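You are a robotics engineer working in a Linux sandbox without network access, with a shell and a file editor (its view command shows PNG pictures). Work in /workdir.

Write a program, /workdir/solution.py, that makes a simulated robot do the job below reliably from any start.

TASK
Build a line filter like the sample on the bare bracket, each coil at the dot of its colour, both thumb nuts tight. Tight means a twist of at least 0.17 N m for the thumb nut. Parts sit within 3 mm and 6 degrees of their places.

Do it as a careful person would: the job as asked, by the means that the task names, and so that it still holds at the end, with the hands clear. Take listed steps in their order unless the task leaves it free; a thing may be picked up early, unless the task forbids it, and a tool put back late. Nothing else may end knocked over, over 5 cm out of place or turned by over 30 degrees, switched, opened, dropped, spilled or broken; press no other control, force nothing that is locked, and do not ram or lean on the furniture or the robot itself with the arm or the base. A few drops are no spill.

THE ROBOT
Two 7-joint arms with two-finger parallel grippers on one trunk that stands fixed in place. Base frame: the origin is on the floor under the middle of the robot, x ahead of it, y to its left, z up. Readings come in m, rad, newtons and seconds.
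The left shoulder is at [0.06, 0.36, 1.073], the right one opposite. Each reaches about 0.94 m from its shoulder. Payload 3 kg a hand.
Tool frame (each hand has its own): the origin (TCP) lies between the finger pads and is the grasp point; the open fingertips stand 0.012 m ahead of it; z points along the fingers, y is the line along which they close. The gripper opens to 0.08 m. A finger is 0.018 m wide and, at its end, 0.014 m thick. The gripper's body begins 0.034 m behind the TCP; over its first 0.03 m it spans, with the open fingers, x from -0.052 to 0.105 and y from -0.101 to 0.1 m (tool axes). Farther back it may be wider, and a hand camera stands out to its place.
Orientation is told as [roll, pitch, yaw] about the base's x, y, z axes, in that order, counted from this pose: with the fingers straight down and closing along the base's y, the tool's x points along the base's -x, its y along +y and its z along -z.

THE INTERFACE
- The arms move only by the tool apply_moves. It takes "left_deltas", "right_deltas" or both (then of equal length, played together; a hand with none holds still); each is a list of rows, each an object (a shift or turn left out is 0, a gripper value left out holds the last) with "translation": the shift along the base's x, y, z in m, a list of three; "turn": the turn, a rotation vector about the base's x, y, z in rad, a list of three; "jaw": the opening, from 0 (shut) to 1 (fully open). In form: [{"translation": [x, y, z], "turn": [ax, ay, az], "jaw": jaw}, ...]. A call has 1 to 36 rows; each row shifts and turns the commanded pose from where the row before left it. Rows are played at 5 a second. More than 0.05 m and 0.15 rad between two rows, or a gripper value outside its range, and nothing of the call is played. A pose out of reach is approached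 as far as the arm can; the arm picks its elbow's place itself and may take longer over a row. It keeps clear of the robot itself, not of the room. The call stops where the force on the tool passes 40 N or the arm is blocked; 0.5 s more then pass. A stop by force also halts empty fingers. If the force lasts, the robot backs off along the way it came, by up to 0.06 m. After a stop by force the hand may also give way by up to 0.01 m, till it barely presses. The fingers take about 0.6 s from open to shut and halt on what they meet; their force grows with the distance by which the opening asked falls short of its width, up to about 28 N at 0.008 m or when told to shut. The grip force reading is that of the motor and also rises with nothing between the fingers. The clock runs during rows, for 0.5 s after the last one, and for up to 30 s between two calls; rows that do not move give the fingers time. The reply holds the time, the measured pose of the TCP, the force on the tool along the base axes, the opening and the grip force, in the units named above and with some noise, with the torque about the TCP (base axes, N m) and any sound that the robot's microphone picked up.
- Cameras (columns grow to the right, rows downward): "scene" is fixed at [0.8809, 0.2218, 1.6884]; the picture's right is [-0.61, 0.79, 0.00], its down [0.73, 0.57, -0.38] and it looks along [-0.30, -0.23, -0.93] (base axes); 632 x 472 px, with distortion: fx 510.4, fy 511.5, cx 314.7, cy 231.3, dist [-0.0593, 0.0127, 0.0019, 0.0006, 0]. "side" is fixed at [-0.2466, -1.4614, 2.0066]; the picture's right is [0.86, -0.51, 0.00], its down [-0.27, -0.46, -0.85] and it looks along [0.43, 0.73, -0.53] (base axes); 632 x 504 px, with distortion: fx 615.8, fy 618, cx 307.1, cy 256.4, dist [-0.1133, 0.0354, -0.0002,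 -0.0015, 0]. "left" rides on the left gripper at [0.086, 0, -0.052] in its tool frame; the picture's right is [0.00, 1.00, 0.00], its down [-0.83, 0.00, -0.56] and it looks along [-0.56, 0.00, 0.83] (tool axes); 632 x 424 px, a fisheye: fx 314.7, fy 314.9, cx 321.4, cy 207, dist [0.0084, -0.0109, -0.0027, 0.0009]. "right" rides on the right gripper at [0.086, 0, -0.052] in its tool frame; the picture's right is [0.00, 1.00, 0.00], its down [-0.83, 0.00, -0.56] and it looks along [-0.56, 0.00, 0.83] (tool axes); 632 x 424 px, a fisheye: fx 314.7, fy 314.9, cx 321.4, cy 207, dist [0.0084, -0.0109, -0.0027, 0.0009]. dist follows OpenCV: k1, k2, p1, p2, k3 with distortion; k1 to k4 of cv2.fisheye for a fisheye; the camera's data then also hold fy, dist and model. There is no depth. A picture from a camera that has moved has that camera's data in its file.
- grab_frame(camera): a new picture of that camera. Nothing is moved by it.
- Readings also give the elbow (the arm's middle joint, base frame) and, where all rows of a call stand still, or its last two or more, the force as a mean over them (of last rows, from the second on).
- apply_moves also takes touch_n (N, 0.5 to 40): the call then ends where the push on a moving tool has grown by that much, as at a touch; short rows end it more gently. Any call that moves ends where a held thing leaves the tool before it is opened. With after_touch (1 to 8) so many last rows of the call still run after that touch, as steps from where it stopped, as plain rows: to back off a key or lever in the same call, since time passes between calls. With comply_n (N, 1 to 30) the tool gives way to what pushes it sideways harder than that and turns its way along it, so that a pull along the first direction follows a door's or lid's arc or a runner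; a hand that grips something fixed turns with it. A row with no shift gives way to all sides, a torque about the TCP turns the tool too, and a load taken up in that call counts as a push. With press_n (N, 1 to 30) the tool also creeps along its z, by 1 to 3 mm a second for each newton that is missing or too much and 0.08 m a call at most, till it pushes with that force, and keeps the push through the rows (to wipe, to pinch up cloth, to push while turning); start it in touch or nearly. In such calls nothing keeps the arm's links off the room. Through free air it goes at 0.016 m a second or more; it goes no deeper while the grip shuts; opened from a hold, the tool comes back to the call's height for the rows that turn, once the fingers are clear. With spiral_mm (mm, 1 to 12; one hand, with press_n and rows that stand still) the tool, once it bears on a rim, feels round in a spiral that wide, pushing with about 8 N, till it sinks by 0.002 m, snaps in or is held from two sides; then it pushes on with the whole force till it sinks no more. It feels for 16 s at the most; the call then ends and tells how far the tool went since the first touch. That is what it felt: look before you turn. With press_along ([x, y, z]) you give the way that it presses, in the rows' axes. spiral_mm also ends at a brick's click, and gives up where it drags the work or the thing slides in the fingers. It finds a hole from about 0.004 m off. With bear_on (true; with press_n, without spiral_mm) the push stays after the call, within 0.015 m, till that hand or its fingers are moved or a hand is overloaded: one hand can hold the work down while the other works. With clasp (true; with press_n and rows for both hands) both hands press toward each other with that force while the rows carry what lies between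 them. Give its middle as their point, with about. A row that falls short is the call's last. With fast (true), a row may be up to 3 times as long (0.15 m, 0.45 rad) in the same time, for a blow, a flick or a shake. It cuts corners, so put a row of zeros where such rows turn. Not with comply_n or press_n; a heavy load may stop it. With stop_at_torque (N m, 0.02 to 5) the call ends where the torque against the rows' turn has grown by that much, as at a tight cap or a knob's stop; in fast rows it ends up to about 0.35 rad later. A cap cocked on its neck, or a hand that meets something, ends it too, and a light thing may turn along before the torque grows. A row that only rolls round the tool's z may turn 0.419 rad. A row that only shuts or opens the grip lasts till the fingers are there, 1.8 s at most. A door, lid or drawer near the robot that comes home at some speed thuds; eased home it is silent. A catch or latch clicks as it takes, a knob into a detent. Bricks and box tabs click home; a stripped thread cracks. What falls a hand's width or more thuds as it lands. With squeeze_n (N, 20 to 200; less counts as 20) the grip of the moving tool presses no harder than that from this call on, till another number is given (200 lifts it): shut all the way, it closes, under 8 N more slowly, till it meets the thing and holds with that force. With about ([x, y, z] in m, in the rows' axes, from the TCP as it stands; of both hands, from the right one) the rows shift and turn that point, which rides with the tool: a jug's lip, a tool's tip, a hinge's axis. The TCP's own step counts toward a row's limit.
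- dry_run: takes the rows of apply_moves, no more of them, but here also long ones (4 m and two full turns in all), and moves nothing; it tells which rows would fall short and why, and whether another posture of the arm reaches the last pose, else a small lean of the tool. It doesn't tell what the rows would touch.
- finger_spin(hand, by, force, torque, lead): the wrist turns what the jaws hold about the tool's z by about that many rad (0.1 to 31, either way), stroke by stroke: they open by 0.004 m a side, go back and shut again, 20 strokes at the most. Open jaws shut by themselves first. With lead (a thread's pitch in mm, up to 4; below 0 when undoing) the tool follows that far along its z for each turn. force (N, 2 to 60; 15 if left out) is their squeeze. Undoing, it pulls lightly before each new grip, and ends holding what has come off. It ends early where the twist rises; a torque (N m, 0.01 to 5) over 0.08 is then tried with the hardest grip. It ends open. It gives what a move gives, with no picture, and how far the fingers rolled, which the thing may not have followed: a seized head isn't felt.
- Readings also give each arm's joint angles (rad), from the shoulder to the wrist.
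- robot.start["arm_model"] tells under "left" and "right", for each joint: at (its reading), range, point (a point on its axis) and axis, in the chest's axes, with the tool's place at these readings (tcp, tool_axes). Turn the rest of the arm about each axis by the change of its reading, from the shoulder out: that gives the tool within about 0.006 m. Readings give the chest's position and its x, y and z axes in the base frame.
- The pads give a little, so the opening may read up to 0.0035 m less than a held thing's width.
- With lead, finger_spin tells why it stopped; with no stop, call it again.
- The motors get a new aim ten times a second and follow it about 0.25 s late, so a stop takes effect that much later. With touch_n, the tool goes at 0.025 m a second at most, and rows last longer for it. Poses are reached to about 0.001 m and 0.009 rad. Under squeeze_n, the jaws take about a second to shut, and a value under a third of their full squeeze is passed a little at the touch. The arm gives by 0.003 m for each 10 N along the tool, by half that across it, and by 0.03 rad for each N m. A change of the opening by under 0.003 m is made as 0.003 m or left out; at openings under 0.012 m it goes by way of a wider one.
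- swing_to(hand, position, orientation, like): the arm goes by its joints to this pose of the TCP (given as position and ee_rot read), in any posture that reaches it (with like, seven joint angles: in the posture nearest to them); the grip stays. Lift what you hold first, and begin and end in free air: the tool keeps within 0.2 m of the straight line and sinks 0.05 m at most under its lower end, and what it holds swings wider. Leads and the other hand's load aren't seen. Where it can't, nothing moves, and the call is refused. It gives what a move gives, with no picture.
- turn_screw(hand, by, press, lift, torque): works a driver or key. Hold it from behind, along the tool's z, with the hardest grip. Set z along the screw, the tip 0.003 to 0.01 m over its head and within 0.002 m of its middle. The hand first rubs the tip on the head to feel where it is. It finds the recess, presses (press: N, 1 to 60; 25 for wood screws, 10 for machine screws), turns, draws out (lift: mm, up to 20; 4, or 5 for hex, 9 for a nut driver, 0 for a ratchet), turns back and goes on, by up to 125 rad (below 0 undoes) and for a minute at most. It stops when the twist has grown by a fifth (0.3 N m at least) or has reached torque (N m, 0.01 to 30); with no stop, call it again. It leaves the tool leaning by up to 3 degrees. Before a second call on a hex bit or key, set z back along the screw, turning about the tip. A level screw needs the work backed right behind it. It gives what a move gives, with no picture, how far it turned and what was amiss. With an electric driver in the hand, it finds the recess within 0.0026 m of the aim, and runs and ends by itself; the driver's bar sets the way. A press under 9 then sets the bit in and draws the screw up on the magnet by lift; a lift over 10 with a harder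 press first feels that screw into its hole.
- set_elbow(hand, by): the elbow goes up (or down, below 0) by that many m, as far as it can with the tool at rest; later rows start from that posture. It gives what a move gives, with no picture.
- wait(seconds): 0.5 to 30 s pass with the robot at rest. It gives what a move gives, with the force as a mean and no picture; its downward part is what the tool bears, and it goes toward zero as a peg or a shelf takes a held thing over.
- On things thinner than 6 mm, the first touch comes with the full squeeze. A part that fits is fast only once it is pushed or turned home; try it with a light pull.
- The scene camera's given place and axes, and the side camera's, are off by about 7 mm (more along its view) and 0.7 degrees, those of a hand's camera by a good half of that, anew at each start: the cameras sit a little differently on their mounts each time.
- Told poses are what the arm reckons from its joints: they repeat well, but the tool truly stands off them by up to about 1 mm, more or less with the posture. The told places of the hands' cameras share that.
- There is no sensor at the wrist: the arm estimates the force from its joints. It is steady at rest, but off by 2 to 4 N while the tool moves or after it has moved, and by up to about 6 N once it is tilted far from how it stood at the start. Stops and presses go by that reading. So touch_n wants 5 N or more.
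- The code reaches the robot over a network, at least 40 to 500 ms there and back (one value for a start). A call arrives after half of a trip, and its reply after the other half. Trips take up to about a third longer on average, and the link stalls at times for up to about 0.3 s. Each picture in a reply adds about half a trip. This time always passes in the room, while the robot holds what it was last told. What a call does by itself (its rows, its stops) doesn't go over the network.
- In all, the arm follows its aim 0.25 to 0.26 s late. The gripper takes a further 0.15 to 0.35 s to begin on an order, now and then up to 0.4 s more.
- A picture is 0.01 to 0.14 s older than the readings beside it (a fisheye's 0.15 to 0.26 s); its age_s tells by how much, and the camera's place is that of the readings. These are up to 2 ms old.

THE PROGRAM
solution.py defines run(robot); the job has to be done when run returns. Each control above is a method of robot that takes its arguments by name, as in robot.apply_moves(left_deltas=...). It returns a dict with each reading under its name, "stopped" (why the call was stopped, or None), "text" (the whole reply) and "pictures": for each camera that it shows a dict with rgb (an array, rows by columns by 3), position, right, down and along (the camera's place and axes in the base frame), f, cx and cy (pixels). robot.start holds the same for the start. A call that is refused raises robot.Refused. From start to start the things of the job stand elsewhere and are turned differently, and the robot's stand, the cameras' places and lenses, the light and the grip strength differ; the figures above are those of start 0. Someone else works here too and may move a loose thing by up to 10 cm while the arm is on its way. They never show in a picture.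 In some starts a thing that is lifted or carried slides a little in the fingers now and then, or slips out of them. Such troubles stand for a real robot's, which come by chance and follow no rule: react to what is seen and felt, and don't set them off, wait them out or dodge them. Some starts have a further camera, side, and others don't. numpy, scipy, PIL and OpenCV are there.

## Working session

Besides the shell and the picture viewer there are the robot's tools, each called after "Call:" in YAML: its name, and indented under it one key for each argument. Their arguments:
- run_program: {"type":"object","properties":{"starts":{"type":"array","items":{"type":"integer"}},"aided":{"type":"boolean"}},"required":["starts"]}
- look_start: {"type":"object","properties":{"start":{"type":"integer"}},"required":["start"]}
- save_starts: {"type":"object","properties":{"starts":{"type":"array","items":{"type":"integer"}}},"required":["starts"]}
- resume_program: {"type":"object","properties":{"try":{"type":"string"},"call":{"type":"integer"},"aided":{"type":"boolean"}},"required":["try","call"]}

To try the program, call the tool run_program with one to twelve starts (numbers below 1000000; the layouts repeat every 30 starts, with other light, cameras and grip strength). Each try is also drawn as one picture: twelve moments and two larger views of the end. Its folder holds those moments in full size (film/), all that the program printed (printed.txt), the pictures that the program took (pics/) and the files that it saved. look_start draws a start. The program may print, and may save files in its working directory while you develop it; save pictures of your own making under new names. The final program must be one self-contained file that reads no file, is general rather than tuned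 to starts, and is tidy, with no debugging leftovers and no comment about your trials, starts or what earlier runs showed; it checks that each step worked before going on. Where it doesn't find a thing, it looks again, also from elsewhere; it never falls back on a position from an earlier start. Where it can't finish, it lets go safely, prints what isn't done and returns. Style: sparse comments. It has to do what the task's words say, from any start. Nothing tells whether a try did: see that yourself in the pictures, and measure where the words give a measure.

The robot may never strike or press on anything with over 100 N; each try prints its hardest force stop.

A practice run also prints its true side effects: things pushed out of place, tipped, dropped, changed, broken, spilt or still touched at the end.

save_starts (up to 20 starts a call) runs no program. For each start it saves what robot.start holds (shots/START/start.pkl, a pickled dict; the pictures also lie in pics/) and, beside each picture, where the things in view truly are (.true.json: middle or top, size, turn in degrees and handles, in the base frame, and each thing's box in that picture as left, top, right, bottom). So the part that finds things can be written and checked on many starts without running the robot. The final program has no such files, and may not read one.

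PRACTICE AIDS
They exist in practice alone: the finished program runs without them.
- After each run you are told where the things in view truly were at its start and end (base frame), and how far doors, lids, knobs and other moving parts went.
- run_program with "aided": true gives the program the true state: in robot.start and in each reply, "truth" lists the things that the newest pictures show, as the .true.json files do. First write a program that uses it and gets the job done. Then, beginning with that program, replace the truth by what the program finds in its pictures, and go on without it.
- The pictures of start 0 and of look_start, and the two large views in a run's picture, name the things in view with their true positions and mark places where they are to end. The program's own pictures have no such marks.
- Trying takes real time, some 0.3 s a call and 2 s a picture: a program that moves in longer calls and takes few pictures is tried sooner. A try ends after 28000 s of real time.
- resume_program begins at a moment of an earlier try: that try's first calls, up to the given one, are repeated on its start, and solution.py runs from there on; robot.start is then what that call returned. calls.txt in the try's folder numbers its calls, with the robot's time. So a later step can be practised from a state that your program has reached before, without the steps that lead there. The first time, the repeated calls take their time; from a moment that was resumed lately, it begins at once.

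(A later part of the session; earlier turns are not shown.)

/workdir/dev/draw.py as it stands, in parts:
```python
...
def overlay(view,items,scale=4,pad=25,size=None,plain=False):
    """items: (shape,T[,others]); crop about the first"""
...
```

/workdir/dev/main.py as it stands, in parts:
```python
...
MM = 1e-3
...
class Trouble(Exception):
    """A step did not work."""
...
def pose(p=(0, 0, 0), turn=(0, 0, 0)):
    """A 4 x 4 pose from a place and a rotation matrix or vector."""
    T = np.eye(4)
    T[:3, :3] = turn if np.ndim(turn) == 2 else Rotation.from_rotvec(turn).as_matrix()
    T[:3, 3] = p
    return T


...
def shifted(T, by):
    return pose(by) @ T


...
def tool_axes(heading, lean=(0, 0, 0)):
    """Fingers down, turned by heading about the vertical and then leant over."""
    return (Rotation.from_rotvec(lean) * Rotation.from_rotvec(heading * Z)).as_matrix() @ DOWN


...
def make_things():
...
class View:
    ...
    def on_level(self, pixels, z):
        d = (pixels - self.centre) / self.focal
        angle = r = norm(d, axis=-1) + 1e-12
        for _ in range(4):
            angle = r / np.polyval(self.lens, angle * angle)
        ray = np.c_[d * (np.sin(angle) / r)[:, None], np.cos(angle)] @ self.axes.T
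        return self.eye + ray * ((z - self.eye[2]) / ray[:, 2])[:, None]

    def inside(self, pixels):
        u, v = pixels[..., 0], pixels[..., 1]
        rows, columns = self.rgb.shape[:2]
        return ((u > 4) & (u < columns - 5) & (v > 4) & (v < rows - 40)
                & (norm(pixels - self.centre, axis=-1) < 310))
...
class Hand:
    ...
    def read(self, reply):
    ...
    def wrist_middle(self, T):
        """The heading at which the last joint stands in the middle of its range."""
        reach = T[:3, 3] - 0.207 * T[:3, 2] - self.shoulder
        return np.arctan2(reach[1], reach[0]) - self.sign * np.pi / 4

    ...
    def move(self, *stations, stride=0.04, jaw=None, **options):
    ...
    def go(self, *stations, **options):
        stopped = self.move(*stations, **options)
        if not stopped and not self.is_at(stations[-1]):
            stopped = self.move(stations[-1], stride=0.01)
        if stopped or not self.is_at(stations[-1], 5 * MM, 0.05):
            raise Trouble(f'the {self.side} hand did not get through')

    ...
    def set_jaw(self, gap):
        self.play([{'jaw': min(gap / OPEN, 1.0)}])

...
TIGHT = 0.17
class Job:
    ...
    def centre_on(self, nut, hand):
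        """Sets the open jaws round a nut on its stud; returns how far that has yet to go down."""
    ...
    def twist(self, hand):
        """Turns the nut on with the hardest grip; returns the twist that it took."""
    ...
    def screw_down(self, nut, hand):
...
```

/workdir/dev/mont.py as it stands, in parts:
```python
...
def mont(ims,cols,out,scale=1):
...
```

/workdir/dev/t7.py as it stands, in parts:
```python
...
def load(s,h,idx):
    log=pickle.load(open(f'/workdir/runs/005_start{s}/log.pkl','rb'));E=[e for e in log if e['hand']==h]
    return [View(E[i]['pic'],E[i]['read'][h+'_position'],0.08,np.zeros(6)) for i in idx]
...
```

```bash
cd /workdir/dev; cat src/60*
```

```text
# ---------------------------------------------------------------- the job

ORDER = ('core', 'red coil', 'green coil', 'yoke', 'strap', 'first nut', 'second nut')
SURVEY = [(0, 0.3, 0.32, 0.72), (0, -0.3, 0.36, 0.72), (-1.4, 0.55, 0.3, 0.7), (1.4, 0.55, 0.3, 0.7)]
SURVEY_LINES = [(0.29, -0.08), (0.17, 0.04), (0.41, -0.19)]
PECKS = [np.vstack([[0, 0], ring(radius, corners=count)]) * MM for radius, count in ((0, 1), (0.5, 4), (1, 8))]
LOAD_SHIFTS = [(0, [0, 0, 0, 0, 0, 0], 0), (0, [0, 0, MM, 0, 0.2, 0], 0.03), (0, [0, MM, MM, 0.2, 0, 0], 0.04),
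               (5 * MM, [MM, 0, 6 * MM, 0, 0, 0], 0.04), (0, [8 * MM, 0, MM, 0, 0, 0], 0.05),
               (4 * MM, [4 * MM, 0, 7 * MM, 0, 0.25, 0], 0.08)]
PITCH = 0.8
NUT_GRIP = 14.5 * MM
TIGHT = 0.17


class Job:
    def __init__(self, robot):
        self.robot = robot
        self.hands = [Hand(robot, 'left'), Hand(robot, 'right')]
        self.things = make_things()
        self.bracket, self.core = self.things['bracket'], self.things['core']
        self.built = []
        self.red_side = 0
        self.bare = False
        self.doubts, self.bad_spots, self.bad_grips = [], [], []

    def others(self, *but):
        return [(t.shape, t.T) for t in self.things.values() if t.T is not None and t not in but]

    def room(self, *but):
        return Room([apply(T, shape.skin) for shape, T in self.others(*but)])

    def seats(self, thing):
        """The thing's places in the bracket's frame."""
        if thing.round:
            taken = [apply(inv(self.bracket.T), t.T[:3, 3])[0] for t in self.built if t.round and t is not thing]
            spots = [(x, 89) for x in (-STUD_X, STUD_X) if all(x * other < 0 for other in taken)]
        else:
            spots = [{'core': (0, SEAT_Z), 'yoke': (0, 72), 'strap': (0, 80), 'red coil': (self.red_side * LEG_X, 30),
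                      'green coil': (-self.red_side * LEG_X, 30)}[thing.name]]
        return [pose([x * MM, 0, z * MM]) for x, z in spots]

    def goals(self, thing):
        on_core = 'coil' in thing.name and self.core in self.built
        base = self.bracket.T
        if on_core:
            base = pose(self.core.T[:3, 3] - SEAT_Z * MM * Z, (yaw_of(base) + wrap(yaw_of(self.core.T) - yaw_of(base), np.pi)) * Z)
        return [base @ seat @ S for seat in self.seats(thing) for S in thing.twins]

    def in_place(self, thing, height=2.5 * MM):
        for goal in self.goals(thing):
            off = apply(thing.T, thing.middle) - apply(goal, thing.middle)
            if norm(off[:2]) < 2.5 * MM and abs(off[2]) < height and norm(rotvec(thing.T @ inv(goal))) < (5 + 4 * thing.round) * DEG:
                return True
        return False

    # ------------------------------------------------------------ moving about

    def clear_height(self, hand, T, gap, room):
        """The lowest height at which the hand and its load pass safely at T."""
        points = hand.hull(T, gap)
        if hand.load:
            points = np.vstack([points, hand.load.cloud(T @ hand.held)])
        loose = [t.cloud()[:, 2].max() for t in self.things.values() if t.grips and t.T is not None and t not in self.built]
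        floor = min(max([BENCH + 0.03, *loose]), BENCH + 0.062)
        return T[2, 3] + 0.012 - min(room.headroom(points)[2], points[:, 2].min() - floor)

    def travel(self, hand, T, jaw=None):
        """Takes the hand to T, low over the bench but over everything on it."""
        for other in self.hands:
            if other is not hand and T is not hand.rest:
                self.park(other)
        stride = 0.025 if hand.load else 0.04
        room, way = self.room(), [hand.aim, *hand.between(hand.aim, T, stride)]
        gap = max(hand.gap, jaw or 0)
        need = maximum_filter1d([self.clear_height(hand, P, gap, room) for P in way], 3)
        need = np.maximum(need, [P[2, 3] for P in way])
        need = np.minimum(np.maximum.accumulate(need), np.maximum.accumulate(need[::-1])[::-1])
        way = [shifted(P, (z - P[2, 3]) * Z) for P, z in zip(way, need)]
        hand.go(*way, way[-1], stride=1.1 * stride, jaw=jaw)
        if not hand.is_at(T):
            hand.ease(T)

    def park(self, hand):
        if not hand.is_at(hand.rest, 0.02, 0.2):
            self.travel(hand, hand.rest)

    # ------------------------------------------------------------ looking

    def survey(self, hand, y):
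        views = []
        for heading, pitch, distance, x in SURVEY:
            hand.move(camera_on([x, y, BENCH], distance, heading, pitch), jaw=OPEN)
            views.append(hand.look())
        hand.go(hand.rest)
        if not hand.calibrated:
            portrait = copy.copy(views[0])
            portrait.rgb, portrait.fields = np.median([view.rgb for view in views], 0).astype(np.uint8), {}
            hand.mount, hand.bench, hand.calibrated = calibrate(views, portrait, (0.7, y))
        return views

    def take_stock(self):
        """Looks over the bench, again from elsewhere while anything is missing or unsure."""
        groups = []
        for lines in SURVEY_LINES:
            groups += [self.survey(hand, y) for hand, y in zip(self.hands, lines)]
            overview = Overview(groups)
            self.bare |= overview.bare()
            if self.locate(overview) and all(hand.calibrated for hand in self.hands):
                break
        if self.bracket.T is None or not self.red_side:
            raise Trouble('the bracket with its two dots is not to be seen')

    def locate(self, overview):
        """Brings the poses of the loose things up to date; tells whether all are sure."""
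        def judge(thing, T):
            merit, T = overview.confirm(thing, T, self.others(thing))
            return merit - 0.12 * sum(norm(T[:3, 3] - spot) < 0.01 for name, spot in self.doubts if name == thing.name), T

        loose = [t for t in self.things.values() if t not in self.built]
        before = self.bracket.T
        found = {t: (0, None) if t.T is None else judge(t, t.T) for t in loose}
        for thing in loose:
            thing.T = found[thing][1] if found[thing][0] > 0.45 else None
        for upright in (True, False):
            for thing in [t for t in loose if t.T is None]:
                room = self.room(*self.built) if thing is self.bracket else self.room()
                fits = [judge(thing, T) for T in self.guesses(thing, overview, room, upright)]
                found[thing] = max([found[thing], *fits], key=lambda fit: fit[0])
                if found[thing][0] > (0.5 if upright else 0.38):
                    thing.T = found[thing][1]
        for thing in (self.things['sample'], self.bracket):
            if thing.T is not None and not (thing is self.bracket and self.built):
                ways = [(overview.dot_contrast(T, self.others(thing)), T) for T in (thing.T, thing.T @ pose(turn=np.pi * Z))]
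                contrast, thing.T = max(ways, key=lambda way: abs(way[0]))
                if thing is self.bracket:
                    self.red_side = np.sign(contrast) * (abs(contrast) > 0.2)
        if self.built and self.bracket.T is None:
            self.bracket.T = before
            return False
        if self.built:
            if abs(wrap(yaw_of(self.bracket.T) - yaw_of(before))) > np.pi / 2:
                self.bracket.T = self.bracket.T @ pose(turn=np.pi * Z)
            for thing in self.built:
                thing.T = self.bracket.T @ inv(before) @ thing.T
        return self.red_side != 0 and all(found[t][0] > 0.42 for t in loose)

    def guesses(self, thing, overview, room, upright):
        """Poses worth checking for a thing: upright on the bench, or else on its side or on the bracket."""
        rests = thing.rests[:1] if upright else thing.rests[1:]
        poses = []
        for rest in rests:
            period = 0.01 if thing.spins(rest) else np.pi * (1 if rest[2, 2] > 0.9 else 2)
            near = [T for T in overview.candidates(thing.shape, rest, period, 30)
                    if (room.gaps(thing.cloud(T))[:, 0] < -3 * MM).mean() < 0.35]
            poses += near[:5 if thing.grips else 2]
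        if thing.grips and not upright and self.bracket.T is not None:
            poses += [shifted(self.bracket.T @ seat, lift * Z) for seat in self.seats(thing)
                      for lift in ((0, 2.5 * MM, 5 * MM) if thing.round else (0,))]
        return poses

    def refit(self, view, thing, hand, spans, least, rise=0):
        """Corrects the pose of a level thing by up to one of the spans (mm); tells whether the picture bears it out."""
        others = self.others(thing) + ([(hand.load.shape, view.tool @ hand.held)] if hand.load else [])
        drop = hand.bench - thing.cloud()[:, 2].min()
        start = shifted(thing.T, drop * Z) if abs(drop) < 4 * MM else thing.T
        frame, fits = thing.frame(start), []
        for span in np.multiply(spans, MM):
            turn = 0 if thing.spins(start) else span / thing.radius
            T = search([view], thing.shape, start, frame, [span, span, rise, 0, 0, turn], others)
            T = refine([view], thing.shape, T, frame, [2 * MM, 2 * MM, 0.35 * MM + rise / 2, 1e-4, 1e-4, 0.03], others)
            score, count = edge_score([view], thing.shape, T, others)
            moved = norm((thing.cloud(T) - thing.cloud(start))[:, :2], axis=1).mean()
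            fits.append((score * (count >= 25) - 0.025 * max(0, moved / MM - 1), T))
        merit, T = max(fits, key=lambda fit: fit[0])
        if merit < least:
            return False
        change = T @ inv(thing.T)
        for part in [thing, *self.built] if thing is self.bracket else [thing]:
            part.T = change @ part.T
        return True

    def refit_load(self, view, hand):
        """Measures how the load sits in the fingers, where it may have slid or turned."""
        shape, T, others = hand.load.shape, view.tool @ hand.held, self.others()
        fits, scores = [], []
        for sunk, span, doubt in LOAD_SHIFTS:
            guess = search([view], shape, shifted(T, -sunk * Z), view.tool, span, others)
            fits.append(refine([view], shape, guess, view.tool, [MM, 0.5 * MM, MM, 0.01, 0.02, 0.01], others))
            scores.append(edge_score([view], shape, fits[-1], others)[0] - doubt)
        if max(scores) < 0.4:
            raise Trouble(f'it is not clear how the {hand.load.name} sits in the fingers')
        hand.held = inv(view.tool) @ fits[np.argmax(scores)]

    def look_at_bracket(self, hand, T):
        """Measures the bracket, and the load, from beside the tool pose T."""
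        room = self.room()
        poses = [shifted(T, (T[:3, :3] @ offset) * [1, 1, 0]) for offset in
                 np.array([(-30, 40, 0), (-30, -40, 0), (0, 45, 0), (0, -45, 0), (-30, 0, 0), (0, 0, 0)]) * MM]
        height = self.clear_height(hand, T, hand.gap, room)
        poses = [shifted(P, (max(height, self.clear_height(hand, P, hand.gap, room)) - P[2, 3]) * Z) for P in poses]
        for P in [P for P in poses if hand.reaches(P)][:2]:
            self.travel(hand, P)
            view = hand.look()
            if hand.load:
                self.refit_load(view, hand)
            if self.refit(view, self.bracket, hand, (2, 6), 0.36):
                return view
        raise Trouble('the bracket is not where it was')

    def look_at(self, thing, hand, tool, jaw):
        """Measures a loose thing from over the tool pose."""
        self.travel(hand, shifted(tool, 0.05 * Z), jaw)
        if not self.refit(hand.look(), thing, hand, (2, 5, 12), 0.3):
            self.doubts.append((thing.name, thing.T[:3, 3]))
            raise Trouble(f'the {thing.name} is not where it was')

    # ------------------------------------------------------------ picking and setting down

    def pick(self, thing, grip):
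        hand = grip.hand
        self.look_at(thing, hand, thing.T @ grip.take, grip.opening)
        take = thing.T @ grip.take
        self.bad_grips.append((hand, take))
        hand.ease(shifted(take, 0.05 * Z))
        hand.ease(shifted(take, 0.018 * Z))
        hand.ease(take, 4 * MM)
        hand.set_jaw(0)
        if not -3.6 * MM < hand.gap - grip.width < 1.5 * MM:
            raise Trouble(f'the fingers got no good hold on the {thing.name}')
        self.bad_grips.pop()
        hand.load, hand.held = thing, inv(grip.tool)
        hand.held[:3, 3] += (inv(hand.T) @ thing.T @ grip.tool)[:3, 3] * [1, 0, 1]
        thing.T = None
        hand.go(shifted(take, 0.015 * Z), stride=5 * MM)

    def let_go(self, hand, T):
        """Opens the fingers on a load that rests at T."""
        hand.load.T, hand.load = T, None
        hand.set_jaw(hand.gap + (7 if hand.gap > 25 * MM else 9) * MM)

    def free_spots(self, thing, T, room):
        """Spots of bare bench with space for the thing, the nearest to T first."""
        grid = level_grid(Overview.CORNER, Overview.SIZE, Overview.STEP, BENCH)
        space = distance_transform_edt(self.bare) * Overview.STEP
        spots = grid[::14, ::14][space[::14, ::14] > 0.6 * thing.radius + 0.015]
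        spots = [spot for spot in spots[room.gaps(spots)[:, 2] > -MM] if spot[0] < 0.86
                 and all(norm(spot[:2] - bad[:2]) > 0.05 for bad in self.bad_spots)]
        return sorted(spots, key=lambda spot: norm(spot[:2] - T[:2, 3]))

    def set_down(self, hand, goal):
        tool = goal @ inv(hand.held)
        self.bad_spots.append(apply(goal, hand.load.middle))
        self.travel(hand, shifted(tool, 0.025 * Z))
        hand.move(shifted(tool, -2 * MM * Z), stride=2.5 * MM, touch_n=7)
        if hand.T[2, 3] > tool[2, 3] + 8 * MM:
            raise Trouble(f'something lies where the {hand.load.name} was to be set down')
        self.bad_spots.pop()
        self.let_go(hand, goal)
        hand.go(shifted(hand.aim, 0.03 * Z), stride=0.01)

    def put_aside(self, hand):
        """Sets the load down on the nearest free spot, the way up that it hangs."""
        thing, room = hand.load, self.room()
        now = hand.T @ hand.held
        up = np.eye(3)[abs(now[2, :3]).argmax()] * np.sign(now[2, abs(now[2, :3]).argmax()])
        level = pose(turn=Rotation.align_vectors([Z], [now[:3, :3] @ up])[0].as_matrix()) @ now
        for spot, yaw in itertools.product(self.free_spots(thing, now, room), (0, 0.8, -0.8, 1.6, -1.6)):
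            goal = thing.laid(pose(turn=yaw * Z) @ level, spot)
            if stands_free(thing, goal, room) and room.cost(hand, shifted(goal @ inv(hand.held), 2 * MM * Z), hand.gap + 0.01) < 2:
                return self.set_down(hand, goal)
        raise Trouble(f'there is no free spot for the {thing.name}')

    def drag(self, thing, drag):
        hand, start = drag.hand, inv(thing.T) @ drag.start
        self.look_at(thing, hand, drag.start, drag.gap)
        hand.ease(shifted(thing.T @ start, 0.05 * Z))
        hand.ease(shifted(thing.T @ start, 4 * MM * Z))
        hand.move(shifted(hand.aim, -7 * MM * Z), stride=MM, touch_n=6)
        hand.move(shifted(hand.aim, -1.5 * MM * Z))
        hand.move(shifted(hand.aim, drag.way), stride=4 * MM)
        thing.T = shifted(thing.T, drag.way)
        hand.go(shifted(hand.aim, 0.02 * Z), stride=0.01)

    # ------------------------------------------------------------ mounting

    def feel_in(self, hand, seat, entry, pecks):
        """Taps about the expected spot until the load sinks past its entry; tells whether it did."""
        depth = min(2.5 * MM, entry - 2 * MM)
        span = hand.load.shape.skin[:, 0].max() * 0.8
        points = apply(hand.held, [-span * X, span * X])
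        hand.go(shifted(seat, (hand.aim[2, 3] - seat[2, 3]) * Z), stride=0.015)
        touched = hand.move(shifted(seat, (entry + 2.5 * MM) * Z), stride=5 * MM, touch_n=8)
        if touched and hand.T[2, 3] > seat[2, 3] + entry + 5 * MM:
            return False
        for offset in pecks:
            above = shifted(seat, [*offset, entry + 2.5 * MM])
            hand.move(above)
            hand.settle(above, points, 0.25 * MM)
            hand.move(shifted(hand.aim, -(depth + 4 * MM) * Z), stride=1.5 * MM, touch_n=6)
            if hand.T[2, 3] < seat[2, 3] + entry - depth + 0.5 * MM:
                return True
        return False

    def lower(self, hand, z):
        """Lowers the load until it rests; tells whether that is at height z."""
        for _ in range(3):
            hand.move(shifted(hand.aim, (z - hand.aim[2, 3] - MM) * Z), stride=2 * MM, touch_n=10)
            if hand.T[2, 3] < z + 2 * MM:
                return True
            hand.go(shifted(hand.T, 2 * MM * Z))
        return False

    def mount(self, hand, goal):
        """Puts the load in its place."""
        thing = hand.load
        entry = {'core': 4.6, 'coil': 42, 'yoke': 0, 'strap': 13.4, 'nut': 10.4}[thing.name.split()[-1]] * MM
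        for pecks in PECKS:
            view = self.look_at_bracket(hand, goal @ inv(hand.held))
            if 'coil' in thing.name:
                self.refit(view, self.core, hand, (1, 2), 0.35)
            goal = min(self.goals(thing), key=lambda T: norm(rotvec(T @ inv(goal))) + 20 * norm((T - goal)[:3, 3]))
            seat = goal @ inv(hand.held)
            if self.room().headroom(hand.hull(seat, hand.gap + 7 * MM))[0] < -3 * MM or hand.spare(seat)[0] < 0:
                raise Trouble(f'the {thing.name} sits too askew in the fingers')
            if self.feel_in(hand, seat, entry, pecks) and self.lower(hand, seat[2, 3] + 5.5 * MM * thing.round):
                break
        else:
            raise Trouble(f'the {thing.name} does not go into its place')
        self.let_go(hand, shifted(goal, 5.2 * MM * thing.round * Z))
        if thing.round:
            return self.screw_down(thing, hand)
        hand.go(shifted(hand.aim, 0.03 * Z), stride=0.01)
        self.built.append(thing)
        try:
            view = self.look_at_bracket(hand, hand.aim)
        finally:
            self.built.pop()
        if not (self.refit(view, thing, hand, (1.5, 3), 0.25) and self.in_place(thing)):
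            raise Trouble(f'the {thing.name} is not seen in its place')
        self.built.append(thing)

    def centre_on(self, nut, hand):
        """Sets the open jaws round a nut on its stud; returns how far that has yet to go down."""
        if not self.refit(hand.look(), nut, hand, (3,), 0.36, rise=3 * MM):
            raise Trouble(f'the {nut.name} is not seen on its stud')
        T = pose(nut.T[:3, 3] + NUT_GRIP * Z, tool_axes(heading_and_lean(hand.aim)[0]))
        hand.move(T)
        hand.settle(T, [0 * Z], 0.4 * MM)
        return nut.T[2, 3] - self.goals(nut)[0][2, 3]

    def twist(self, hand):
        """Turns the nut on with the hardest grip; returns the twist that it took."""
        def turn(steps):
            readings = []
            for _ in range(steps):
                hand.move(pose(hand.aim[:3, 3], Rotation.from_rotvec(-0.075 * Z).as_matrix() @ hand.aim[:3, :3]))
                readings.append(hand.twist)
            return readings

        idle = turn(4)
        hand.set_jaw(0)
        loaded = turn(14)
        hand.set_jaw(34 * MM)
        idle += turn(4)
        return np.convolve(loaded, np.ones(3) / 3, 'valid').max() - np.mean(idle)

    def screw_down(self, nut, hand):
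        self.centre_on(nut, hand)
        for _ in range(5):
            reply = hand.read(self.robot.finger_spin(hand=hand.side, by=31, lead=PITCH, torque=0.25))
            nut.T = shifted(nut.T, -reply['fingers rolled'] / (2 * np.pi) * PITCH * MM * Z)
            if self.centre_on(nut, hand) < 1.5 * MM and reply['stopped']:
                break
        else:
            raise Trouble(f'the {nut.name} does not run down')
        twists = []
        while len(twists) < 2 or len(twists) < 5 and np.mean(twists[-2:]) < 1.4 * TIGHT:
            hand.go(pose(hand.aim[:3, 3], tool_axes(hand.wrist_middle(hand.aim) + 0.8)))
            self.centre_on(nut, hand)
            twists.append(self.twist(hand))
        hand.go(shifted(hand.aim, 0.03 * Z), stride=0.01)
        if np.mean(twists[-2:]) < 1.15 * TIGHT:
            raise Trouble(f'the {nut.name} is not tight')
        self.built.append(nut)

    def return_to(self, nut):
        """Takes up the work on a nut that sits on its stud."""
        room = self.room(nut)
        grips = usable(grips_on(nut, nut.T, self.hands, [0]), nut.T, room)
        if not grips:
            raise Trouble(f'no hand reaches the {nut.name}')
        hand, take = grips[0].hand, nut.T @ grips[0].take
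        self.look_at(nut, hand, take, grips[0].opening)
        hand.ease(nut.T @ grips[0].take)
        self.screw_down(nut, hand)

    # ------------------------------------------------------------ deciding

    def grips_for(self, thing, room, leans=LEANS):
        """The grips for a thing as it lies, with those like one that failed put back."""
        def failures(grip):
            take = thing.T @ grip.take
            return sum(hand is grip.hand and norm((T - take)[:3, 3]) < 0.015 and norm(rotvec(T @ inv(take))) < 0.3
                       for hand, T in self.bad_grips)

        grips = [grip._replace(cost=grip.cost + 2 * failures(grip)) for grip in best_grips(thing, self.hands, room, leans)]
        return sorted(grips, key=lambda grip: grip.cost)

    def layover(self, thing, grips, room):
        """The best way to set a thing down handier: upright, or else a quarter turn nearer to that."""
        spots = self.free_spots(thing, thing.T, room)
        upright = shifted(thing.rests[0], [0.7, 0, BENCH])
        best = best_layover(thing, grips, thing.rests[0], onward_grips(thing, upright, self.goals(thing), self.hands, room), spots, room)
        if not best.grip and thing.T[2, 2] < 0.9:
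            for rest in [rest for rest in thing.rests if abs(rest[2, 2]) < 0.1]:
                onward = grips_on(thing, shifted(rest, [0.7, 0, BENCH]), self.hands, [-0.7, 0.7])
                best = min(best, best_layover(thing, grips, rest, onward, spots[:25], room), key=lambda way: way.cost)
        return best

    def fetch_ahead(self, thing):
        """Moves a part that the growing filter would put out of reach; tells whether it did."""
        earlier = [self.things[name] for name in ORDER[:ORDER.index(thing.name)] if self.things[name] not in self.built]
        later = Room([apply(T, shape.skin) for shape, T in self.others(thing, *earlier)]
                     + [t.cloud(self.goals(t)[0]) for t in earlier if not t.round])
        then = np.inf
        for leans in ([0], LEANS):
            then = min([then, *[grip.cost for grip in self.grips_for(thing, later, leans)]])
            if then < 5:
                return False
        grips = self.grips_for(thing, self.room(thing))
        if not grips or grips[0].cost > then - 1.5:
            return False
        both = Room([apply(T, shape.skin) for shape, T in self.others(thing)]
                    + [t.cloud(self.goals(t)[0]) for t in earlier if not t.round])
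        way = self.layover(thing, grips, both)
        if way.grip:
            self.pick(thing, way.grip)
            self.set_down(way.grip.hand, way.goal)
        return way.grip is not None

    def advance(self, thing):
        """Mounts the thing, or brings it to where and how it can be mounted from."""
        if thing.T is None:
            raise Trouble(f'the {thing.name} is not to be found')
        if thing.round and self.in_place(thing, 7 * MM):
            return self.return_to(thing)
        if self.in_place(thing):
            return self.built.append(thing)
        room, goals = self.room(thing), self.goals(thing)
        for leans in ([0], LEANS):
            grips = self.grips_for(thing, room, leans)
            direct = best_transfer(grips, goals, room, steepest=0.02 if thing.round else 0.3)
            if direct.cost < 2.5:
                break
        layover = self.layover(thing, grips, room) if direct.cost > 3 else Transfer()
        if layover.cost + 1 < direct.cost:
            self.pick(thing, layover.grip)
            self.set_down(layover.grip.hand, layover.goal)
        elif direct.grip:
            self.pick(thing, direct.grip)
            self.mount(direct.grip.hand, direct.goal)
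        else:
            drag = best_drag(thing, self.hands, room)
            if not drag.hand:
                self.doubts.append((thing.name, thing.T[:3, 3]))
                raise Trouble(f'no hand can get at the {thing.name}')
            self.drag(thing, drag)

    def stand_back(self):
        """Sets down what the hands hold and parks them."""
        for hand in self.hands:
            hand.read(self.robot.wait(seconds=0.5))
            if hand.load and hand.gap > 6 * MM:
                self.put_aside(hand)
            elif not hand.is_at(hand.rest, 0.02, 0.2):
                hand.load = None
                hand.set_jaw(hand.gap + 8 * MM)
        for hand in self.hands:
            self.park(hand)

    def build(self):
        stale, troubles, moves = True, 0, 0
        while len(self.built) < len(ORDER) and troubles < 12 and moves < 40:
            try:
                if stale:
                    if troubles:
                        self.stand_back()
                    self.take_stock()
                    stale, moves = False, moves + 1
                waiting = [self.things[name] for name in ORDER if self.things[name] not in self.built]
                if not any(self.fetch_ahead(t) for t in waiting[1:] if t.T is not None):
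                    self.advance(waiting[0])
                moves += 1
            except (Trouble, self.robot.Refused) as trouble:
                print(f'{trouble}; looking again')
                stale, troubles = True, troubles + 1


def run(robot):
    job = Job(robot)
    job.build()
    try:
        job.stand_back()
    except (Trouble, robot.Refused) as trouble:
        print(f'The hands could not be parked: {trouble}')
    missing = [name for name in ORDER if job.things[name] not in job.built]
    print('Not mounted: ' + ', '.join(missing) if missing else 'The filter is built and both nuts are tight.')
```

```bash
cd /workdir/dev; cat sol_full.py; cat wrap.py; cat su.py; cat build.sh; cat truth.py
```

```text
import sys; sys.path.insert(0,'/workdir/dev')
import wrap
def run(robot): wrap.full(robot)
"""dev wrapper: logs and traces"""
import sys,pickle,copy,os,traceback,functools,time; sys.path.insert(0,'/workdir/dev')
import importlib.util
SRC='/workdir/dev/main.py'
from truth import *
import main
LOG=[];STATE={}
def fmt(T,F=None):
    if F is not None: T=inv(F)@T
    return f"{(T[:3,3]*1e3).round(1)}{(rotvec(T)/DEG).round(1)}"
class Spy:
    def __init__(s,r): s.r=r;s.start=r.start;s.n=0;s.t=0;s.last=None;s.Refused=r.Refused
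    def __getattr__(s,k):
        f=getattr(s.r,k)
        def g(**a):
            d=f(**a);s.n+=1;s.t=d.get('time_s',s.t);s.last=d
            if d.get('stopped') and 'as much as was asked' not in d['stopped']: note('STOP',k,d['stopped'][:120])
            ex=[l for l in d['text'].split('\n') if not l.startswith(('left','right','chest','time','stopped'))] if k!='grab_frame' else []
            if ex: note('   ',k,*ex)
            return d
        return g
TR=open('trace.txt','w') if 'runs' in os.getcwd() or not os.getcwd().startswith('/workdir/dev') else sys.stdout
def note(*a):
    r=STATE.get('robot');print(f'[{r.n} {r.t:.0f}s]' if r else '',*a,file=TR,flush=True)
def around(cls,name):
    def deco(fn):
        old=getattr(cls,name);setattr(cls,name,lambda *a,**k: fn(old,*a,**k))
    return deco
def tinit(s,*a): Exception.__init__(s,*a);note('TROUBLE',*a)
Trouble.__init__=tinit
@around(Hand,'look')
def _(old,h):
    v=old(h);j=STATE['job']
    LOG.append(dict(tag=sys._getframe(2).f_code.co_name+' '+(h.load.name if h.load else ''),hand=h.side,view=v,n=STATE['robot'].n,truth=STATE['robot'].last.get('truth'),W={n:None if t.T is None else t.T.copy() for n,t in j.things.items()},load=h.load and h.load.name,held=None if h.held is None else h.held.copy()))
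    for e in LOG[:-24]: e['view'].fields={}
    v.idx=len(LOG)-1;return v
@around(Job,'refit')
def _(old,j,v,th,h,*a,**k):
    T=th.T.copy();ok=old(j,v,th,h,*a,**k);oth=j.others(th)+([(h.load.shape,v.tool@h.held)] if h.load else [])
    note(f'  #{v.idx} refit',th.name,ok,fmt(th.T,T),np.round(edge_score([v],th.shape,th.T,oth),2),'inB '+fmt(th.T,j.bracket.T) if th.T[2,3]>.772 else '');return ok
@around(Job,'refit_load')
def _(old,j,v,h):
    T=h.held.copy();old(j,v,h);note(f'  #{v.idx} load',((h.held-T)[:3,3]*1e3).round(1),(rotvec(h.held@inv(T))/DEG).round(1),np.round(edge_score([v],h.load.shape,v.tool@h.held,j.others()),2))
@around(Job,'pick')
def _(old,j,th,g):
    tk=th.T@g.take
    note('PICK',th.name,g.hand.side,'cost',round(g.cost,1),'at',(g.tool[:3,3]*1e3).round(),'w',g.width,'lean',round(lean_of(th.T@g.tool)/DEG),'tilt',round(abs(tk[2,1])/DEG),'open',round(g.opening*1e3),'from',th.T[:3,3].round(3));old(j,th,g);note('  gap',g.hand.gap)
@around(Job,'set_down')
def _(old,j,h,goal):
    note('SETDOWN',h.load.name,fmt(goal),'lean',round(lean_of(goal@inv(h.held))/DEG));old(j,h,goal)
@around(Job,'drag')
def _(old,j,th,d):
    note('DRAG',th.name,d.hand.side,round(lean_of(d.start)/DEG),d.gap,d.way.round(3));old(j,th,d)
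@around(Job,'twist')
def _(old,j,h):
    r=old(j,h);note('  TWIST',round(r,3));return r
@around(Job,'locate')
def _(old,j,o):
    t=time.process_time();r=old(j,o);note('LOCATE',r,f'{time.process_time()-t:.0f}s cpu',[(h.calibrated,round(h.bench,4)) for h in j.hands],j.red_side,*[f'{n}:{None if t.T is None else (t.T[:3,3]*1e3).round().astype(int).tolist()}'+('' if t.T is None or t.T[2,2]>.99 else f'up{t.T[2,:3].round(1)}') for n,t in j.things.items() if t not in j.built]);return r
@around(Job,'advance')
def _(old,j,th):
    checkpoint(j,str(STATE['robot'].n+STATE.get('n0',0)));return old(j,th)
@around(Hand,'move')
def _(old,h,*st,**k):
    s=old(h,*st,**k);f=sys._getframe(2)
    if 'touch_n' in k and h.load and f.f_code.co_name!='ease': 
        L=f.f_locals;S=L['seat'][:3,3] if 'seat' in L else L['tool'][:3,3] if 'tool' in L else np.r_[h.T[:2,3],L['z']];note('   ',f.f_code.co_name,'stop' if s else 'free',((h.T[:3,3]-S)*1e3).round(1))
    return s
def save(j):
    for e in LOG: e['view'].fields={}
    pickle.dump(dict(log=LOG,W={n:t.T for n,t in j.things.items()},mounts={h.side:(h.mount,h.bench) for h in j.hands}),open('log.pkl','wb'))
@around(Job,'__init__')
def _(old,j,r): old(j,r);STATE['job']=j
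def full(robot):
    STATE['robot']=r=Spy(robot)
    try: main.run(r)
    finally: save(STATE['job'])
def checkpoint(j,name):
    r=STATE['robot'];rs=[(o,o.robot) for o in (j,*j.hands)]
    for o,_ in rs:o.robot=None
    pickle.dump(j,open(f'job_{name}.pkl','wb'))
    for o,x in rs:o.robot=x
def restore(robot,path):
    r=Spy(robot);STATE['robot']=r;j=pickle.load(open(path,'rb'));STATE['job']=j;STATE['n0']=int(path.split('_')[-1][:-4])
    for o in (j,*j.hands):o.robot=r
    for n,t in make_things().items():
        T=j.things[n].T;j.things[n].__dict__.update(t.__dict__);j.things[n].T=T
    return j
@around(Hand,'is_at')
def _(old,h,T,*a):
    r=old(h,T,*a)
    if not r and sys._getframe(2).f_code.co_name in('go','ease'): note('   OFF',STATE['robot'].last['stopped'],((h.T-T)[:3,3]*1e3).round(1),rotvec(h.T@inv(T)).round(3),'spare',np.round(h.spare(T),4),'q',STATE['robot'].last[h.side+'_joint angles'],'F',STATE['robot'].last[h.side+'_ft_force'])
    return r
import sys,re,glob
for d in sys.argv[1:]:
  for f in sorted(glob.glob(f'/workdir/runs/{d}*/trace.txt' if '_' not in d else f'/workdir/runs/{d}/trace.txt')):
    print('==',f.split('/')[-2]);out='';stops=0
    for l in open(f):
        m=re.match(r'\[(\d+) (\d+)s\] +(.*)',l)
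        if not m: continue
        n,t,s=m.groups()
        if s.startswith('PICK'):
            g=re.match(r'PICK (.*) (left|right) cost (\S+) at \[(.*?)\] w (\S+) lean (\S+) tilt (\S+) open (\S+)',s).groups()
            out+=f'\n[{n}] {g[0]} {g[1][0]} c{g[2]}'+(f' at{"".join(g[3].replace(".",",").split())} w{float(g[4])*1e3:.0f} L{g[5]} T{g[6]} o{g[7]}' if float(g[2])>1.5 else '')
        elif s.startswith('feel_in stop'): out+='.'
        elif s.startswith('lower'): out+=' IN' if abs(float(s.strip(']').split()[-1]))<2 else ' low!'
        elif s.startswith('TWIST'): out+=' tw'+s.split()[1][1:4]
        elif s.startswith('TROUBLE'): out+=f' [{n}]!!'+s[8:]
        elif s.startswith('SETDOWN'): out+=' SETDOWN'
        elif s.startswith('DRAG'): out+=f'\n[{n}] '+s
        elif s.startswith('LOCATE'):
            if 'False' in s[:14] or 'up[' in s or 'None' in s: out+=' {'+s[:12]+' '+' '.join(re.findall(r'\w+:None|\w+:\[[^\]]*\]up\[[^\]]*\]',s))+'}'
        elif 'refit' in s and 'False' in s: out+=' '+s.split()[0]+'F'
        elif ' load ' in s:
            v=[float(x) for x in re.findall(r'-?\d+\.\d*',s)]
            if max(map(abs,v[:3]))>1.5 or max(map(abs,v[3:6]))>1.5 or v[6]<.5: out+=f' {s.split()[0]}load{v[:7]}'.replace(', ',',')
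        elif s.startswith('STOP') and 'twist' not in s and 'left the tool' not in s: out+=' STOP('+s[17:70]+')'
    print(out.strip())
#!/bin/sh
cd /workdir/dev; cat src/*.py > main.py
import pickle,json,glob,sys
sys.path.insert(0,'/workdir/dev')
from main import *
np.set_printoptions(suppress=True,linewidth=170)
NAMES={'filter bracket':'bracket','laminated core':'core','laminated yoke':'yoke','clamp strap':'strap','red filter coil':'red coil','green filter coil':'green coil','sample filter':'sample'}
def from_truth(lst):
    out={};nuts=[]
    for t in lst:
        T=pose([*t['centre'][:2],BENCH],[0,0,t['yaw']*DEG])
        if t['name']=='thumb nut':
            if all(norm(T[:3,3]-n[:3,3])>.005 for n in nuts): nuts.append(T)
        elif t['name'] in NAMES: out[NAMES[t['name']]]=T
    out.update(zip(('first nut','second nut'),nuts));return out
def layout(s):
    lst=[t for f in glob.glob(f'/workdir/shots/{s%30}/pics/*.true.json') for t in json.load(open(f))['things']]
    out=from_truth(lst)
    extra={10:(.8604,-.2367,-90),22:(.889,-.119,-109.5),12:(.86,-.135,-90),15:(.81,-.085,-90),17:(.86,-.035,-90)}
    if 'sample' not in out and s%30 in extra: x,y,a=extra[s%30];out['sample']=pose([x,y,BENCH],[0,0,a*DEG])
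    return out
class Fake:
    def __init__(s,n): s.start=pickle.load(open(f'/workdir/shots/{n}/start.pkl','rb'))
```

```bash
cd /workdir/dev; python3 su.py 024_start12 | cut -c1-220 | head -150
```

```text
== 024_start12
[26] core l c0.7 [35]!!the core slipped out of the fingers
[65] core l c0.7 IN
[90] red coil l c1.5 IN
[112] green coil l c0.0 IN
[135] yoke l c3.2 at0,0,15, w62 L10 T0 o74 SETDOWN
[148] yoke l c0.0 IN
[173] strap l c2.5 at26,-0,14, w29 L0 T2 o42 IN
[198] first nut r c0.4 [208]!!the first nut slipped out of the fingers
[238] first nut r c0.4 #43load[0.6,0.1,1.6,-0.0,2.6,0.0,0.6] low! low! low! #44load[0.6,-0.2,-1.0,-0.0,2.4,-0.0,0.51] low! low! low!. low! low! STOP(the grip shut on nothing) #49F [347]!!the first nut is not seen on its 
[377] first nut l c0.4 #59load[0.4,-0.2,0.8,0.0,2.9,0.0,0.63] [389]!!the first nut slipped out of the fingers {LOCATE False nut:[931, 437, 773]up[-0.  0. -1.]} {LOCATE False nut:[931, 437, 773]up[-0.  0. -1.]} {LOCATE Fa
[471] DRAG first nut left 40 0 [-0.09  -0.008 -0.   ] #84F [474]!!the first nut is not where it was {LOCATE False nut:None} {LOCATE False nut:None} {LOCATE False nut:None} [556]!!the first nut is not to be found {LOCATE 
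```

```bash
cd /workdir/dev; python3 - <<'E'
p='src/60_job.py';s=open(p).read()
a=s.index("    def twist(self, hand):");b=s.index("    def screw_down(")
s=s[:a]+'''    def twist(self, hand):
        """Turns the nut on with the hardest grip, but not so far as to turn the bracket; returns the twist taken."""
        def turn():
            hand.move(pose(hand.aim[:3, 3], Rotation.from_rotvec(-0.075 * Z).as_matrix() @ hand.aim[:3, :3]))
            return hand.twist

        idle = np.mean([turn() for _ in range(7)])
        hand.set_jaw(0)
        loaded, most = [turn(), turn()], 0
        while len(loaded) < 14 and most < 1.55 * TIGHT:
            loaded.append(turn())
            most = max(most, np.mean(loaded[-3:]) - idle)
        hand.set_jaw(34 * MM)
        return most

'''+s[b:]
a=s.index("        twists = []\n");b=s.index("        self.built.append(nut)")
s=s[:a]+'''        for _ in range(4):
            hand.go(pose(hand.aim[:3, 3], tool_axes(hand.wrist_middle(hand.aim) + 0.8)))
            self.centre_on(nut, hand)
            if self.twist(hand) > 1.4 * TIGHT:
                break
        else:
            raise Trouble(f'the {nut.name} is not tight')
        hand.go(shifted(hand.aim, 0.03 * Z), stride=0.01)
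'''+s[b:]
open(p,'w').write(s)
E
sh build.sh; cp main.py ../solution.py
```

```text
(no output)
```

Call:
run_program:
  starts: [14,15]
  aided: false

```text
start 14: the program ran to its end; ended at 854 s after 340 calls; force stops 0; side effects: none; picture: runs/025_start14/film.png
truly, at the start (base frame, m): filter bracket middle [0.651, 0.212, 0.81], turned -100.0 degrees; laminated core middle [0.562, 0.289, 0.788], turned -94.0 degrees; laminated yoke middle [0.778, 0.088, 0.767], turned 50.0 degrees; clamp strap middle [0.766, 0.299, 0.764], turned -102.0 degrees; red filter coil middle [0.644, 0.057, 0.78], turned 14.0 degrees; green filter coil middle [0.745, 0.411, 0.78], turned 165.0 degrees; thumb nut middle [0.586, -0.037, 0.766], turned 153.0 degrees; thumb nut middle [0.602, -0.087, 0.766], turned -151.0 degrees; sample filter middle [0.745, -0.042, 0.827], turned -79.0 degrees; mobile phone middle [0.912, -0.206, 0.765], turned -71.0 degrees
truly, at the end (base frame, m): filter bracket middle [0.648, 0.211, 0.81], turned -101.0 degrees; laminated core middle [0.648, 0.211, 0.804], turned -101.0 degrees; laminated yoke middle [0.648, 0.212, 0.839], turned 79.0 degrees; clamp strap middle [0.649, 0.212, 0.845], turned -101.0 degrees; red filter coil middle [0.653, 0.235, 0.81], turned 79.0 degrees; green filter coil middle [0.643, 0.188, 0.81], turned 79.0 degrees; thumb nut middle [0.658, 0.261, 0.856], turned 11.0 degrees; thumb nut middle [0.638, 0.161, 0.856], turned 67.0 degrees
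The filter is built and both nuts are tight.

start 15: the program ran to its end; ended at 784 s after 276 calls; force stops 0; side effects: none; picture: runs/025_start15/film.png
truly, at the start (base frame, m): filter bracket middle [0.676, 0.213, 0.81], turned -77.0 degrees; laminated core middle [0.813, 0.32, 0.788], turned -105.0 degrees; laminated yoke middle [0.721, 0.038, 0.767], turned -83.0 degrees; clamp strap middle [0.768, 0.152, 0.764], turned -90.0 degrees; red filter coil middle [0.626, 0.05, 0.78], turned -65.0 degrees; green filter coil middle [0.683, 0.341, 0.78], turned 111.0 degrees; thumb nut middle [0.639, -0.039, 0.766], turned 25.0 degrees; thumb nut middle [0.715, -0.036, 0.766], turned -139.0 degrees
truly, at the end (base frame, m): filter bracket middle [0.674, 0.212, 0.81], turned -76.0 degrees; laminated core middle [0.674, 0.212, 0.804], turned -76.0 degrees; laminated yoke middle [0.674, 0.212, 0.839], turned 103.0 degrees; clamp strap middle [0.674, 0.213, 0.845], turned -77.0 degrees; red filter coil middle [0.668, 0.236, 0.81], turned -76.0 degrees; green filter coil middle [0.679, 0.189, 0.81], turned 104.0 degrees; thumb nut middle [0.686, 0.163, 0.856], turned -80.0 degrees; thumb nut middle [0.662, 0.262, 0.856], turned 29.0 degrees
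The filter is built and both nuts are tight.
```

```bash
cd /workdir/dev; cat sh.py; cat draw.py; grep -n "#4[0-9]\|#5[0-9]\|TROUBLE\|LOCATE" ../runs/024_start12/trace.txt | cut -c1-250 | sed -n 1,45p
```

```text
import sys;from draw import *;from mont import mont
d=pickle.load(open(f'/workdir/runs/{sys.argv[1]}/log.pkl','rb'));log=d['log']
if len(sys.argv)==2: print([(i,e['tag']) for i,e in enumerate(log)]);sys.exit()
crop=eval(sys.argv[5]) if len(sys.argv)>5 else (0,0,632,424);ims=[]
for i in eval(sys.argv[2]):
    im=np.ascontiguousarray(log[i]['view'].rgb[::-1,::-1,::-1][crop[1]:crop[3],crop[0]:crop[2]])
    im=cv2.resize(im,None,fx=float(sys.argv[4]),fy=float(sys.argv[4]),interpolation=cv2.INTER_CUBIC)
    cv2.putText(im,f"{i} {log[i]['tag']}",(3,12),0,0.45,(255,0,255),1); ims.append(im)
mont(ims,int(sys.argv[3]),'v.png')
from truth import *
def overlay(view,items,scale=4,pad=25,size=None,plain=False):
    """items: (shape,T[,others]); crop about the first"""
    allp=[view.edges(*it)[1] for it in items]
    c=view.project(apply(items[0][1],items[0][0].skin))
    lo=c.min(0)-pad;hi=c.max(0)+pad
    if size is not None: m=(lo+hi)/2;lo=m-size/2;hi=m+size/2
    lo=np.floor(lo);w,h=(hi-lo).astype(int)
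    M=np.array([[scale,0,-lo[0]*scale+(scale-1)/2],[0,scale,-lo[1]*scale+(scale-1)/2]],float)
    im=cv2.warpAffine(np.ascontiguousarray(view.rgb[...,::-1]),M,(int(w*scale),int(h*scale)),flags=cv2.INTER_CUBIC)
    if not plain:
      for k,p in enumerate(allp):
        for q in p:
            u=(q-lo)*scale+(scale-1)/2
            cv2.circle(im,(int(u[0]*16),int(u[1]*16)),14,[(255,0,255),(255,255,0),(0,255,0),(0,0,255)][k%4],-1,cv2.LINE_AA,4)
    return np.ascontiguousarray(im[::-1,::-1])
1:[26 44s] LOCATE True 14s cpu [(True, np.float64(0.7596)), (True, np.float64(0.7599))] -1.0 sample:[855, -123, 760] bracket:[720, 113, 760] red coil:[710, -35, 760] green coil:[800, 304, 760] first nut:[720, -152, 760] second nut:[702, -86, 760] cor
6:[35 77s] TROUBLE the core slipped out of the fingers
7:[65 133s] LOCATE True 3s cpu [(True, np.float64(0.7596)), (True, np.float64(0.7599))] -1.0 sample:[855, -123, 760] bracket:[720, 113, 760] red coil:[710, -34, 760] green coil:[800, 304, 760] first nut:[720, -152, 760] second nut:[702, -86, 760] cor
69:[208 368s] TROUBLE the first nut slipped out of the fingers
70:[238 424s] LOCATE True 2s cpu [(True, np.float64(0.7596)), (True, np.float64(0.7599))] -1.0 sample:[855, -123, 760] bracket:[721, 113, 760] first nut:[687, -120, 760] second nut:[702, -86, 760]
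72:[241 432s]   #42 refit first nut True [-1.2 -2.5 -0.1][-0.  0.  0.] [ 0.63 78.  ] 
74:[249 444s]   #43 load [0.6 0.1 1.6] [-0.   2.6  0. ] [ 0.6 52. ]
75:[249 444s]   #43 refit bracket True [-1.  -0.4  0.4][ 0. -0.  0.] [  0.66 292.  ] 
83:[268 464s]   #44 load [ 0.6 -0.2 -1. ] [-0.   2.4 -0. ] [ 0.51 52.  ]
84:[268 464s]   #44 refit bracket True [ 0.3 -0.6 -0. ][0. 0. 0.] [  0.72 281.  ] 
94:[294 491s]   #45 load [-0.2 -0.  -0.2] [ 0.1 -0.4 -0. ] [ 0.55 52.  ]
95:[294 491s]   #45 refit bracket True [-0.1  0.   0. ][ 0. -0.  0.] [  0.73 284.  ] 
105:[332 530s]   #46 refit first nut True [-2.  -2.4 -5.9][ 0.  0. -0.] [ 0.49 78.  ] inB [51.5 -3.1 88.3][ 0.  0. 45.]
107:[337 596s]   #47 refit first nut True [ 1.6  1.9 -0.8][0. 0. 0.] [ 0.72 69.  ] inB [51.3 -0.6 85.3][ 0.  0. 45.]
109:[342 659s]   #48 refit first nut True [0.9 0.  2.2][ 0.  0. -0.] [ 0.73 71.  ] inB [52.   0.1 85.5][ 0.  0. 45.]
112:[347 679s]   #49 refit first nut False [-0.  0.  0.][-0. -0. -0.] [-0. 56.] inB [52.   0.1 85.5][ 0.  0. 45.]
113:[347 679s] TROUBLE the first nut is not seen on its stud
114:[377 732s] LOCATE True 5s cpu [(True, np.float64(0.7596)), (True, np.float64(0.7599))] -1.0 sample:[854, -123, 760] bracket:[714, 117, 760] first nut:[709, 65, 849] second nut:[702, -86, 760]
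116:[380 745s]   #58 refit first nut True [-4.6  4.9 -0. ][-0. -0.  0.] [ 0.57 78.  ] inB [47.7  1.7 88.9][-0. -0.  0.]
118:[388 755s]   #59 load [ 0.4 -0.2  0.8] [0.  2.9 0. ] [ 0.63 52.  ]
119:[388 755s]   #59 refit bracket True [-0.9 -1.1 -0.5][ 0.   0.  -0.3] [  0.66 225.  ] 
121:[389 757s] TROUBLE the first nut slipped out of the fingers
122:[419 810s] LOCATE False 5s cpu [(True, np.float64(0.7596)), (True, np.float64(0.7599))] -1.0 sample:[855, -123, 760] bracket:[714, 117, 760] first nut:[931, 437, 773]up[-0.  0. -1.] second nut:[702, -86, 760]
123:[445 862s] LOCATE False 8s cpu [(True, np.float64(0.7596)), (True, np.float64(0.7599))] -1.0 sample:[855, -123, 760] bracket:[713, 118, 760] first nut:[931, 437, 773]up[-0.  0. -1.] second nut:[702, -86, 760]
124:[471 914s] LOCATE False 11s cpu [(True, np.float64(0.7596)), (True, np.float64(0.7599))] -1.0 sample:[855, -123, 760] bracket:[713, 118, 760] first nut:[931, 440, 773]up[-0.  0. -1.] second nut:[702, -86, 760]
127:[474 950s] TROUBLE the first nut is not where it was
128:[504 1004s] LOCATE False 5s cpu [(True, np.float64(0.7596)), (True, np.float64(0.7599))] -1.0 sample:[855, -123, 760] bracket:[714, 117, 760] first nut:None second nut:[702, -86, 760]
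129:[530 1056s] LOCATE False 9s cpu [(True, np.float64(0.7596)), (True, np.float64(0.7599))] -1.0 sample:[855, -123, 760] bracket:[713, 118, 760] first nut:None second nut:[702, -86, 760]
130:[556 1111s] LOCATE False 17s cpu [(True, np.float64(0.7596)), (True, np.float64(0.7599))] -1.0 sample:[855, -123, 760] bracket:[713, 118, 760] first nut:None second nut:[702, -86, 760]
131:[556 1111s] TROUBLE the first nut is not to be found
132:[584 1178s] LOCATE False 8s cpu [(True, np.float64(0.7596)), (True, np.float64(0.7599))] -1.0 sample:[855, -123, 760] bracket:[714, 117, 760] first nut:None second nut:[702, -86, 760]
134:[611 1235s] LOCATE False 14s cpu [(True, np.float64(0.7596)), (True, np.float64(0.7599))] -1.0 sample:[855, -123, 760] bracket:[713, 118, 760] first nut:None second nut:[702, -86, 760]
135:[637 1296s] LOCATE False 15s cpu [(True, np.float64(0.7596)), (True, np.float64(0.7599))] -1.0 sample:[855, -123, 760] bracket:[713, 118, 760] first nut:None second nut:[702, -86, 760]
136:[637 1296s] TROUBLE the first nut is not to be found
137:[665 1364s] LOCATE False 5s cpu [(True, np.float64(0.7596)), (True, np.float64(0.7599))] -1.0 sample:[854, -123, 760] bracket:[714, 117, 760] first nut:None second nut:[702, -86, 760]
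138:[691 1419s] LOCATE False 12s cpu [(True, np.float64(0.7596)), (True, np.float64(0.7599))] -1.0 sample:[854, -123, 760] bracket:[713, 118, 760] first nut:None second nut:[702, -86, 760]
140:[718 1479s] LOCATE False 13s cpu [(True, np.float64(0.7596)), (True, np.float64(0.7599))] -1.0 sample:[854, -123, 760] bracket:[713, 118, 760] first nut:None second nut:[702, -86, 760]
141:[718 1479s] TROUBLE the first nut is not to be found
142:[746 1542s] LOCATE False 8s cpu [(True, np.float64(0.7596)), (True, np.float64(0.7599))] -1.0 sample:[854, -123, 760] bracket:[714, 117, 760] first nut:None second nut:[702, -86, 760]
143:[772 1598s] LOCATE False 15s cpu [(True, np.float64(0.7596)), (True, np.float64(0.7599))] -1.0 sample:[854, -123, 760] bracket:[713, 118, 760] first nut:None second nut:[702, -86, 760]
144:[798 1662s] LOCATE False 19s cpu [(True, np.float64(0.7596)), (True, np.float64(0.7599))] -1.0 sample:[854, -123, 760] bracket:[713, 118, 760] first nut:None second nut:[702, -86, 760]
145:[798 1662s] TROUBLE the first nut is not to be found
146:[826 1731s] LOCATE False 7s cpu [(True, np.float64(0.7596)), (True, np.float64(0.7599))] -1.0 sample:[854, -123, 760] bracket:[714, 117, 760] first nut:None second nut:[702, -86, 760]
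147:[852 1786s] LOCATE False 16s cpu [(True, np.float64(0.7596)), (True, np.float64(0.7599))] -1.0 sample:[854, -123, 760] bracket:[713, 118, 760] first nut:None second nut:[702, -86, 760]
148:[878 1849s] LOCATE False 19s cpu [(True, np.float64(0.7596)), (True, np.float64(0.7599))] -1.0 sample:[854, -123, 760] bracket:[713, 118, 760] first nut:None second nut:[702, -86, 760]
```

```bash
cd /workdir/dev; cat > t25.py <<'E'
from draw import *;from mont import mont
d=pickle.load(open('/workdir/runs/024_start12/log.pkl','rb'));log=d['log']
th=make_things();n=th['first nut']
T=log[42]['W']['first nut'];T2=log[42]['W']['second nut']
ims=[]
for i in [42,38,39,40,41,43,44,45]:
    v=log[i]['view']
    P=T if i<43 else v.tool@log[i]['held']
    ims.append(overlay(v,[(n.shape,P)],scale=3,size=110,plain=True))
for i in [42,38,39,40]:
    ims.append(overlay(log[i]['view'],[(n.shape,T2)],scale=3,size=110,plain=True))
mont(ims,4,'v.png')
E
python3 t25.py
```

```text
(no output)
```

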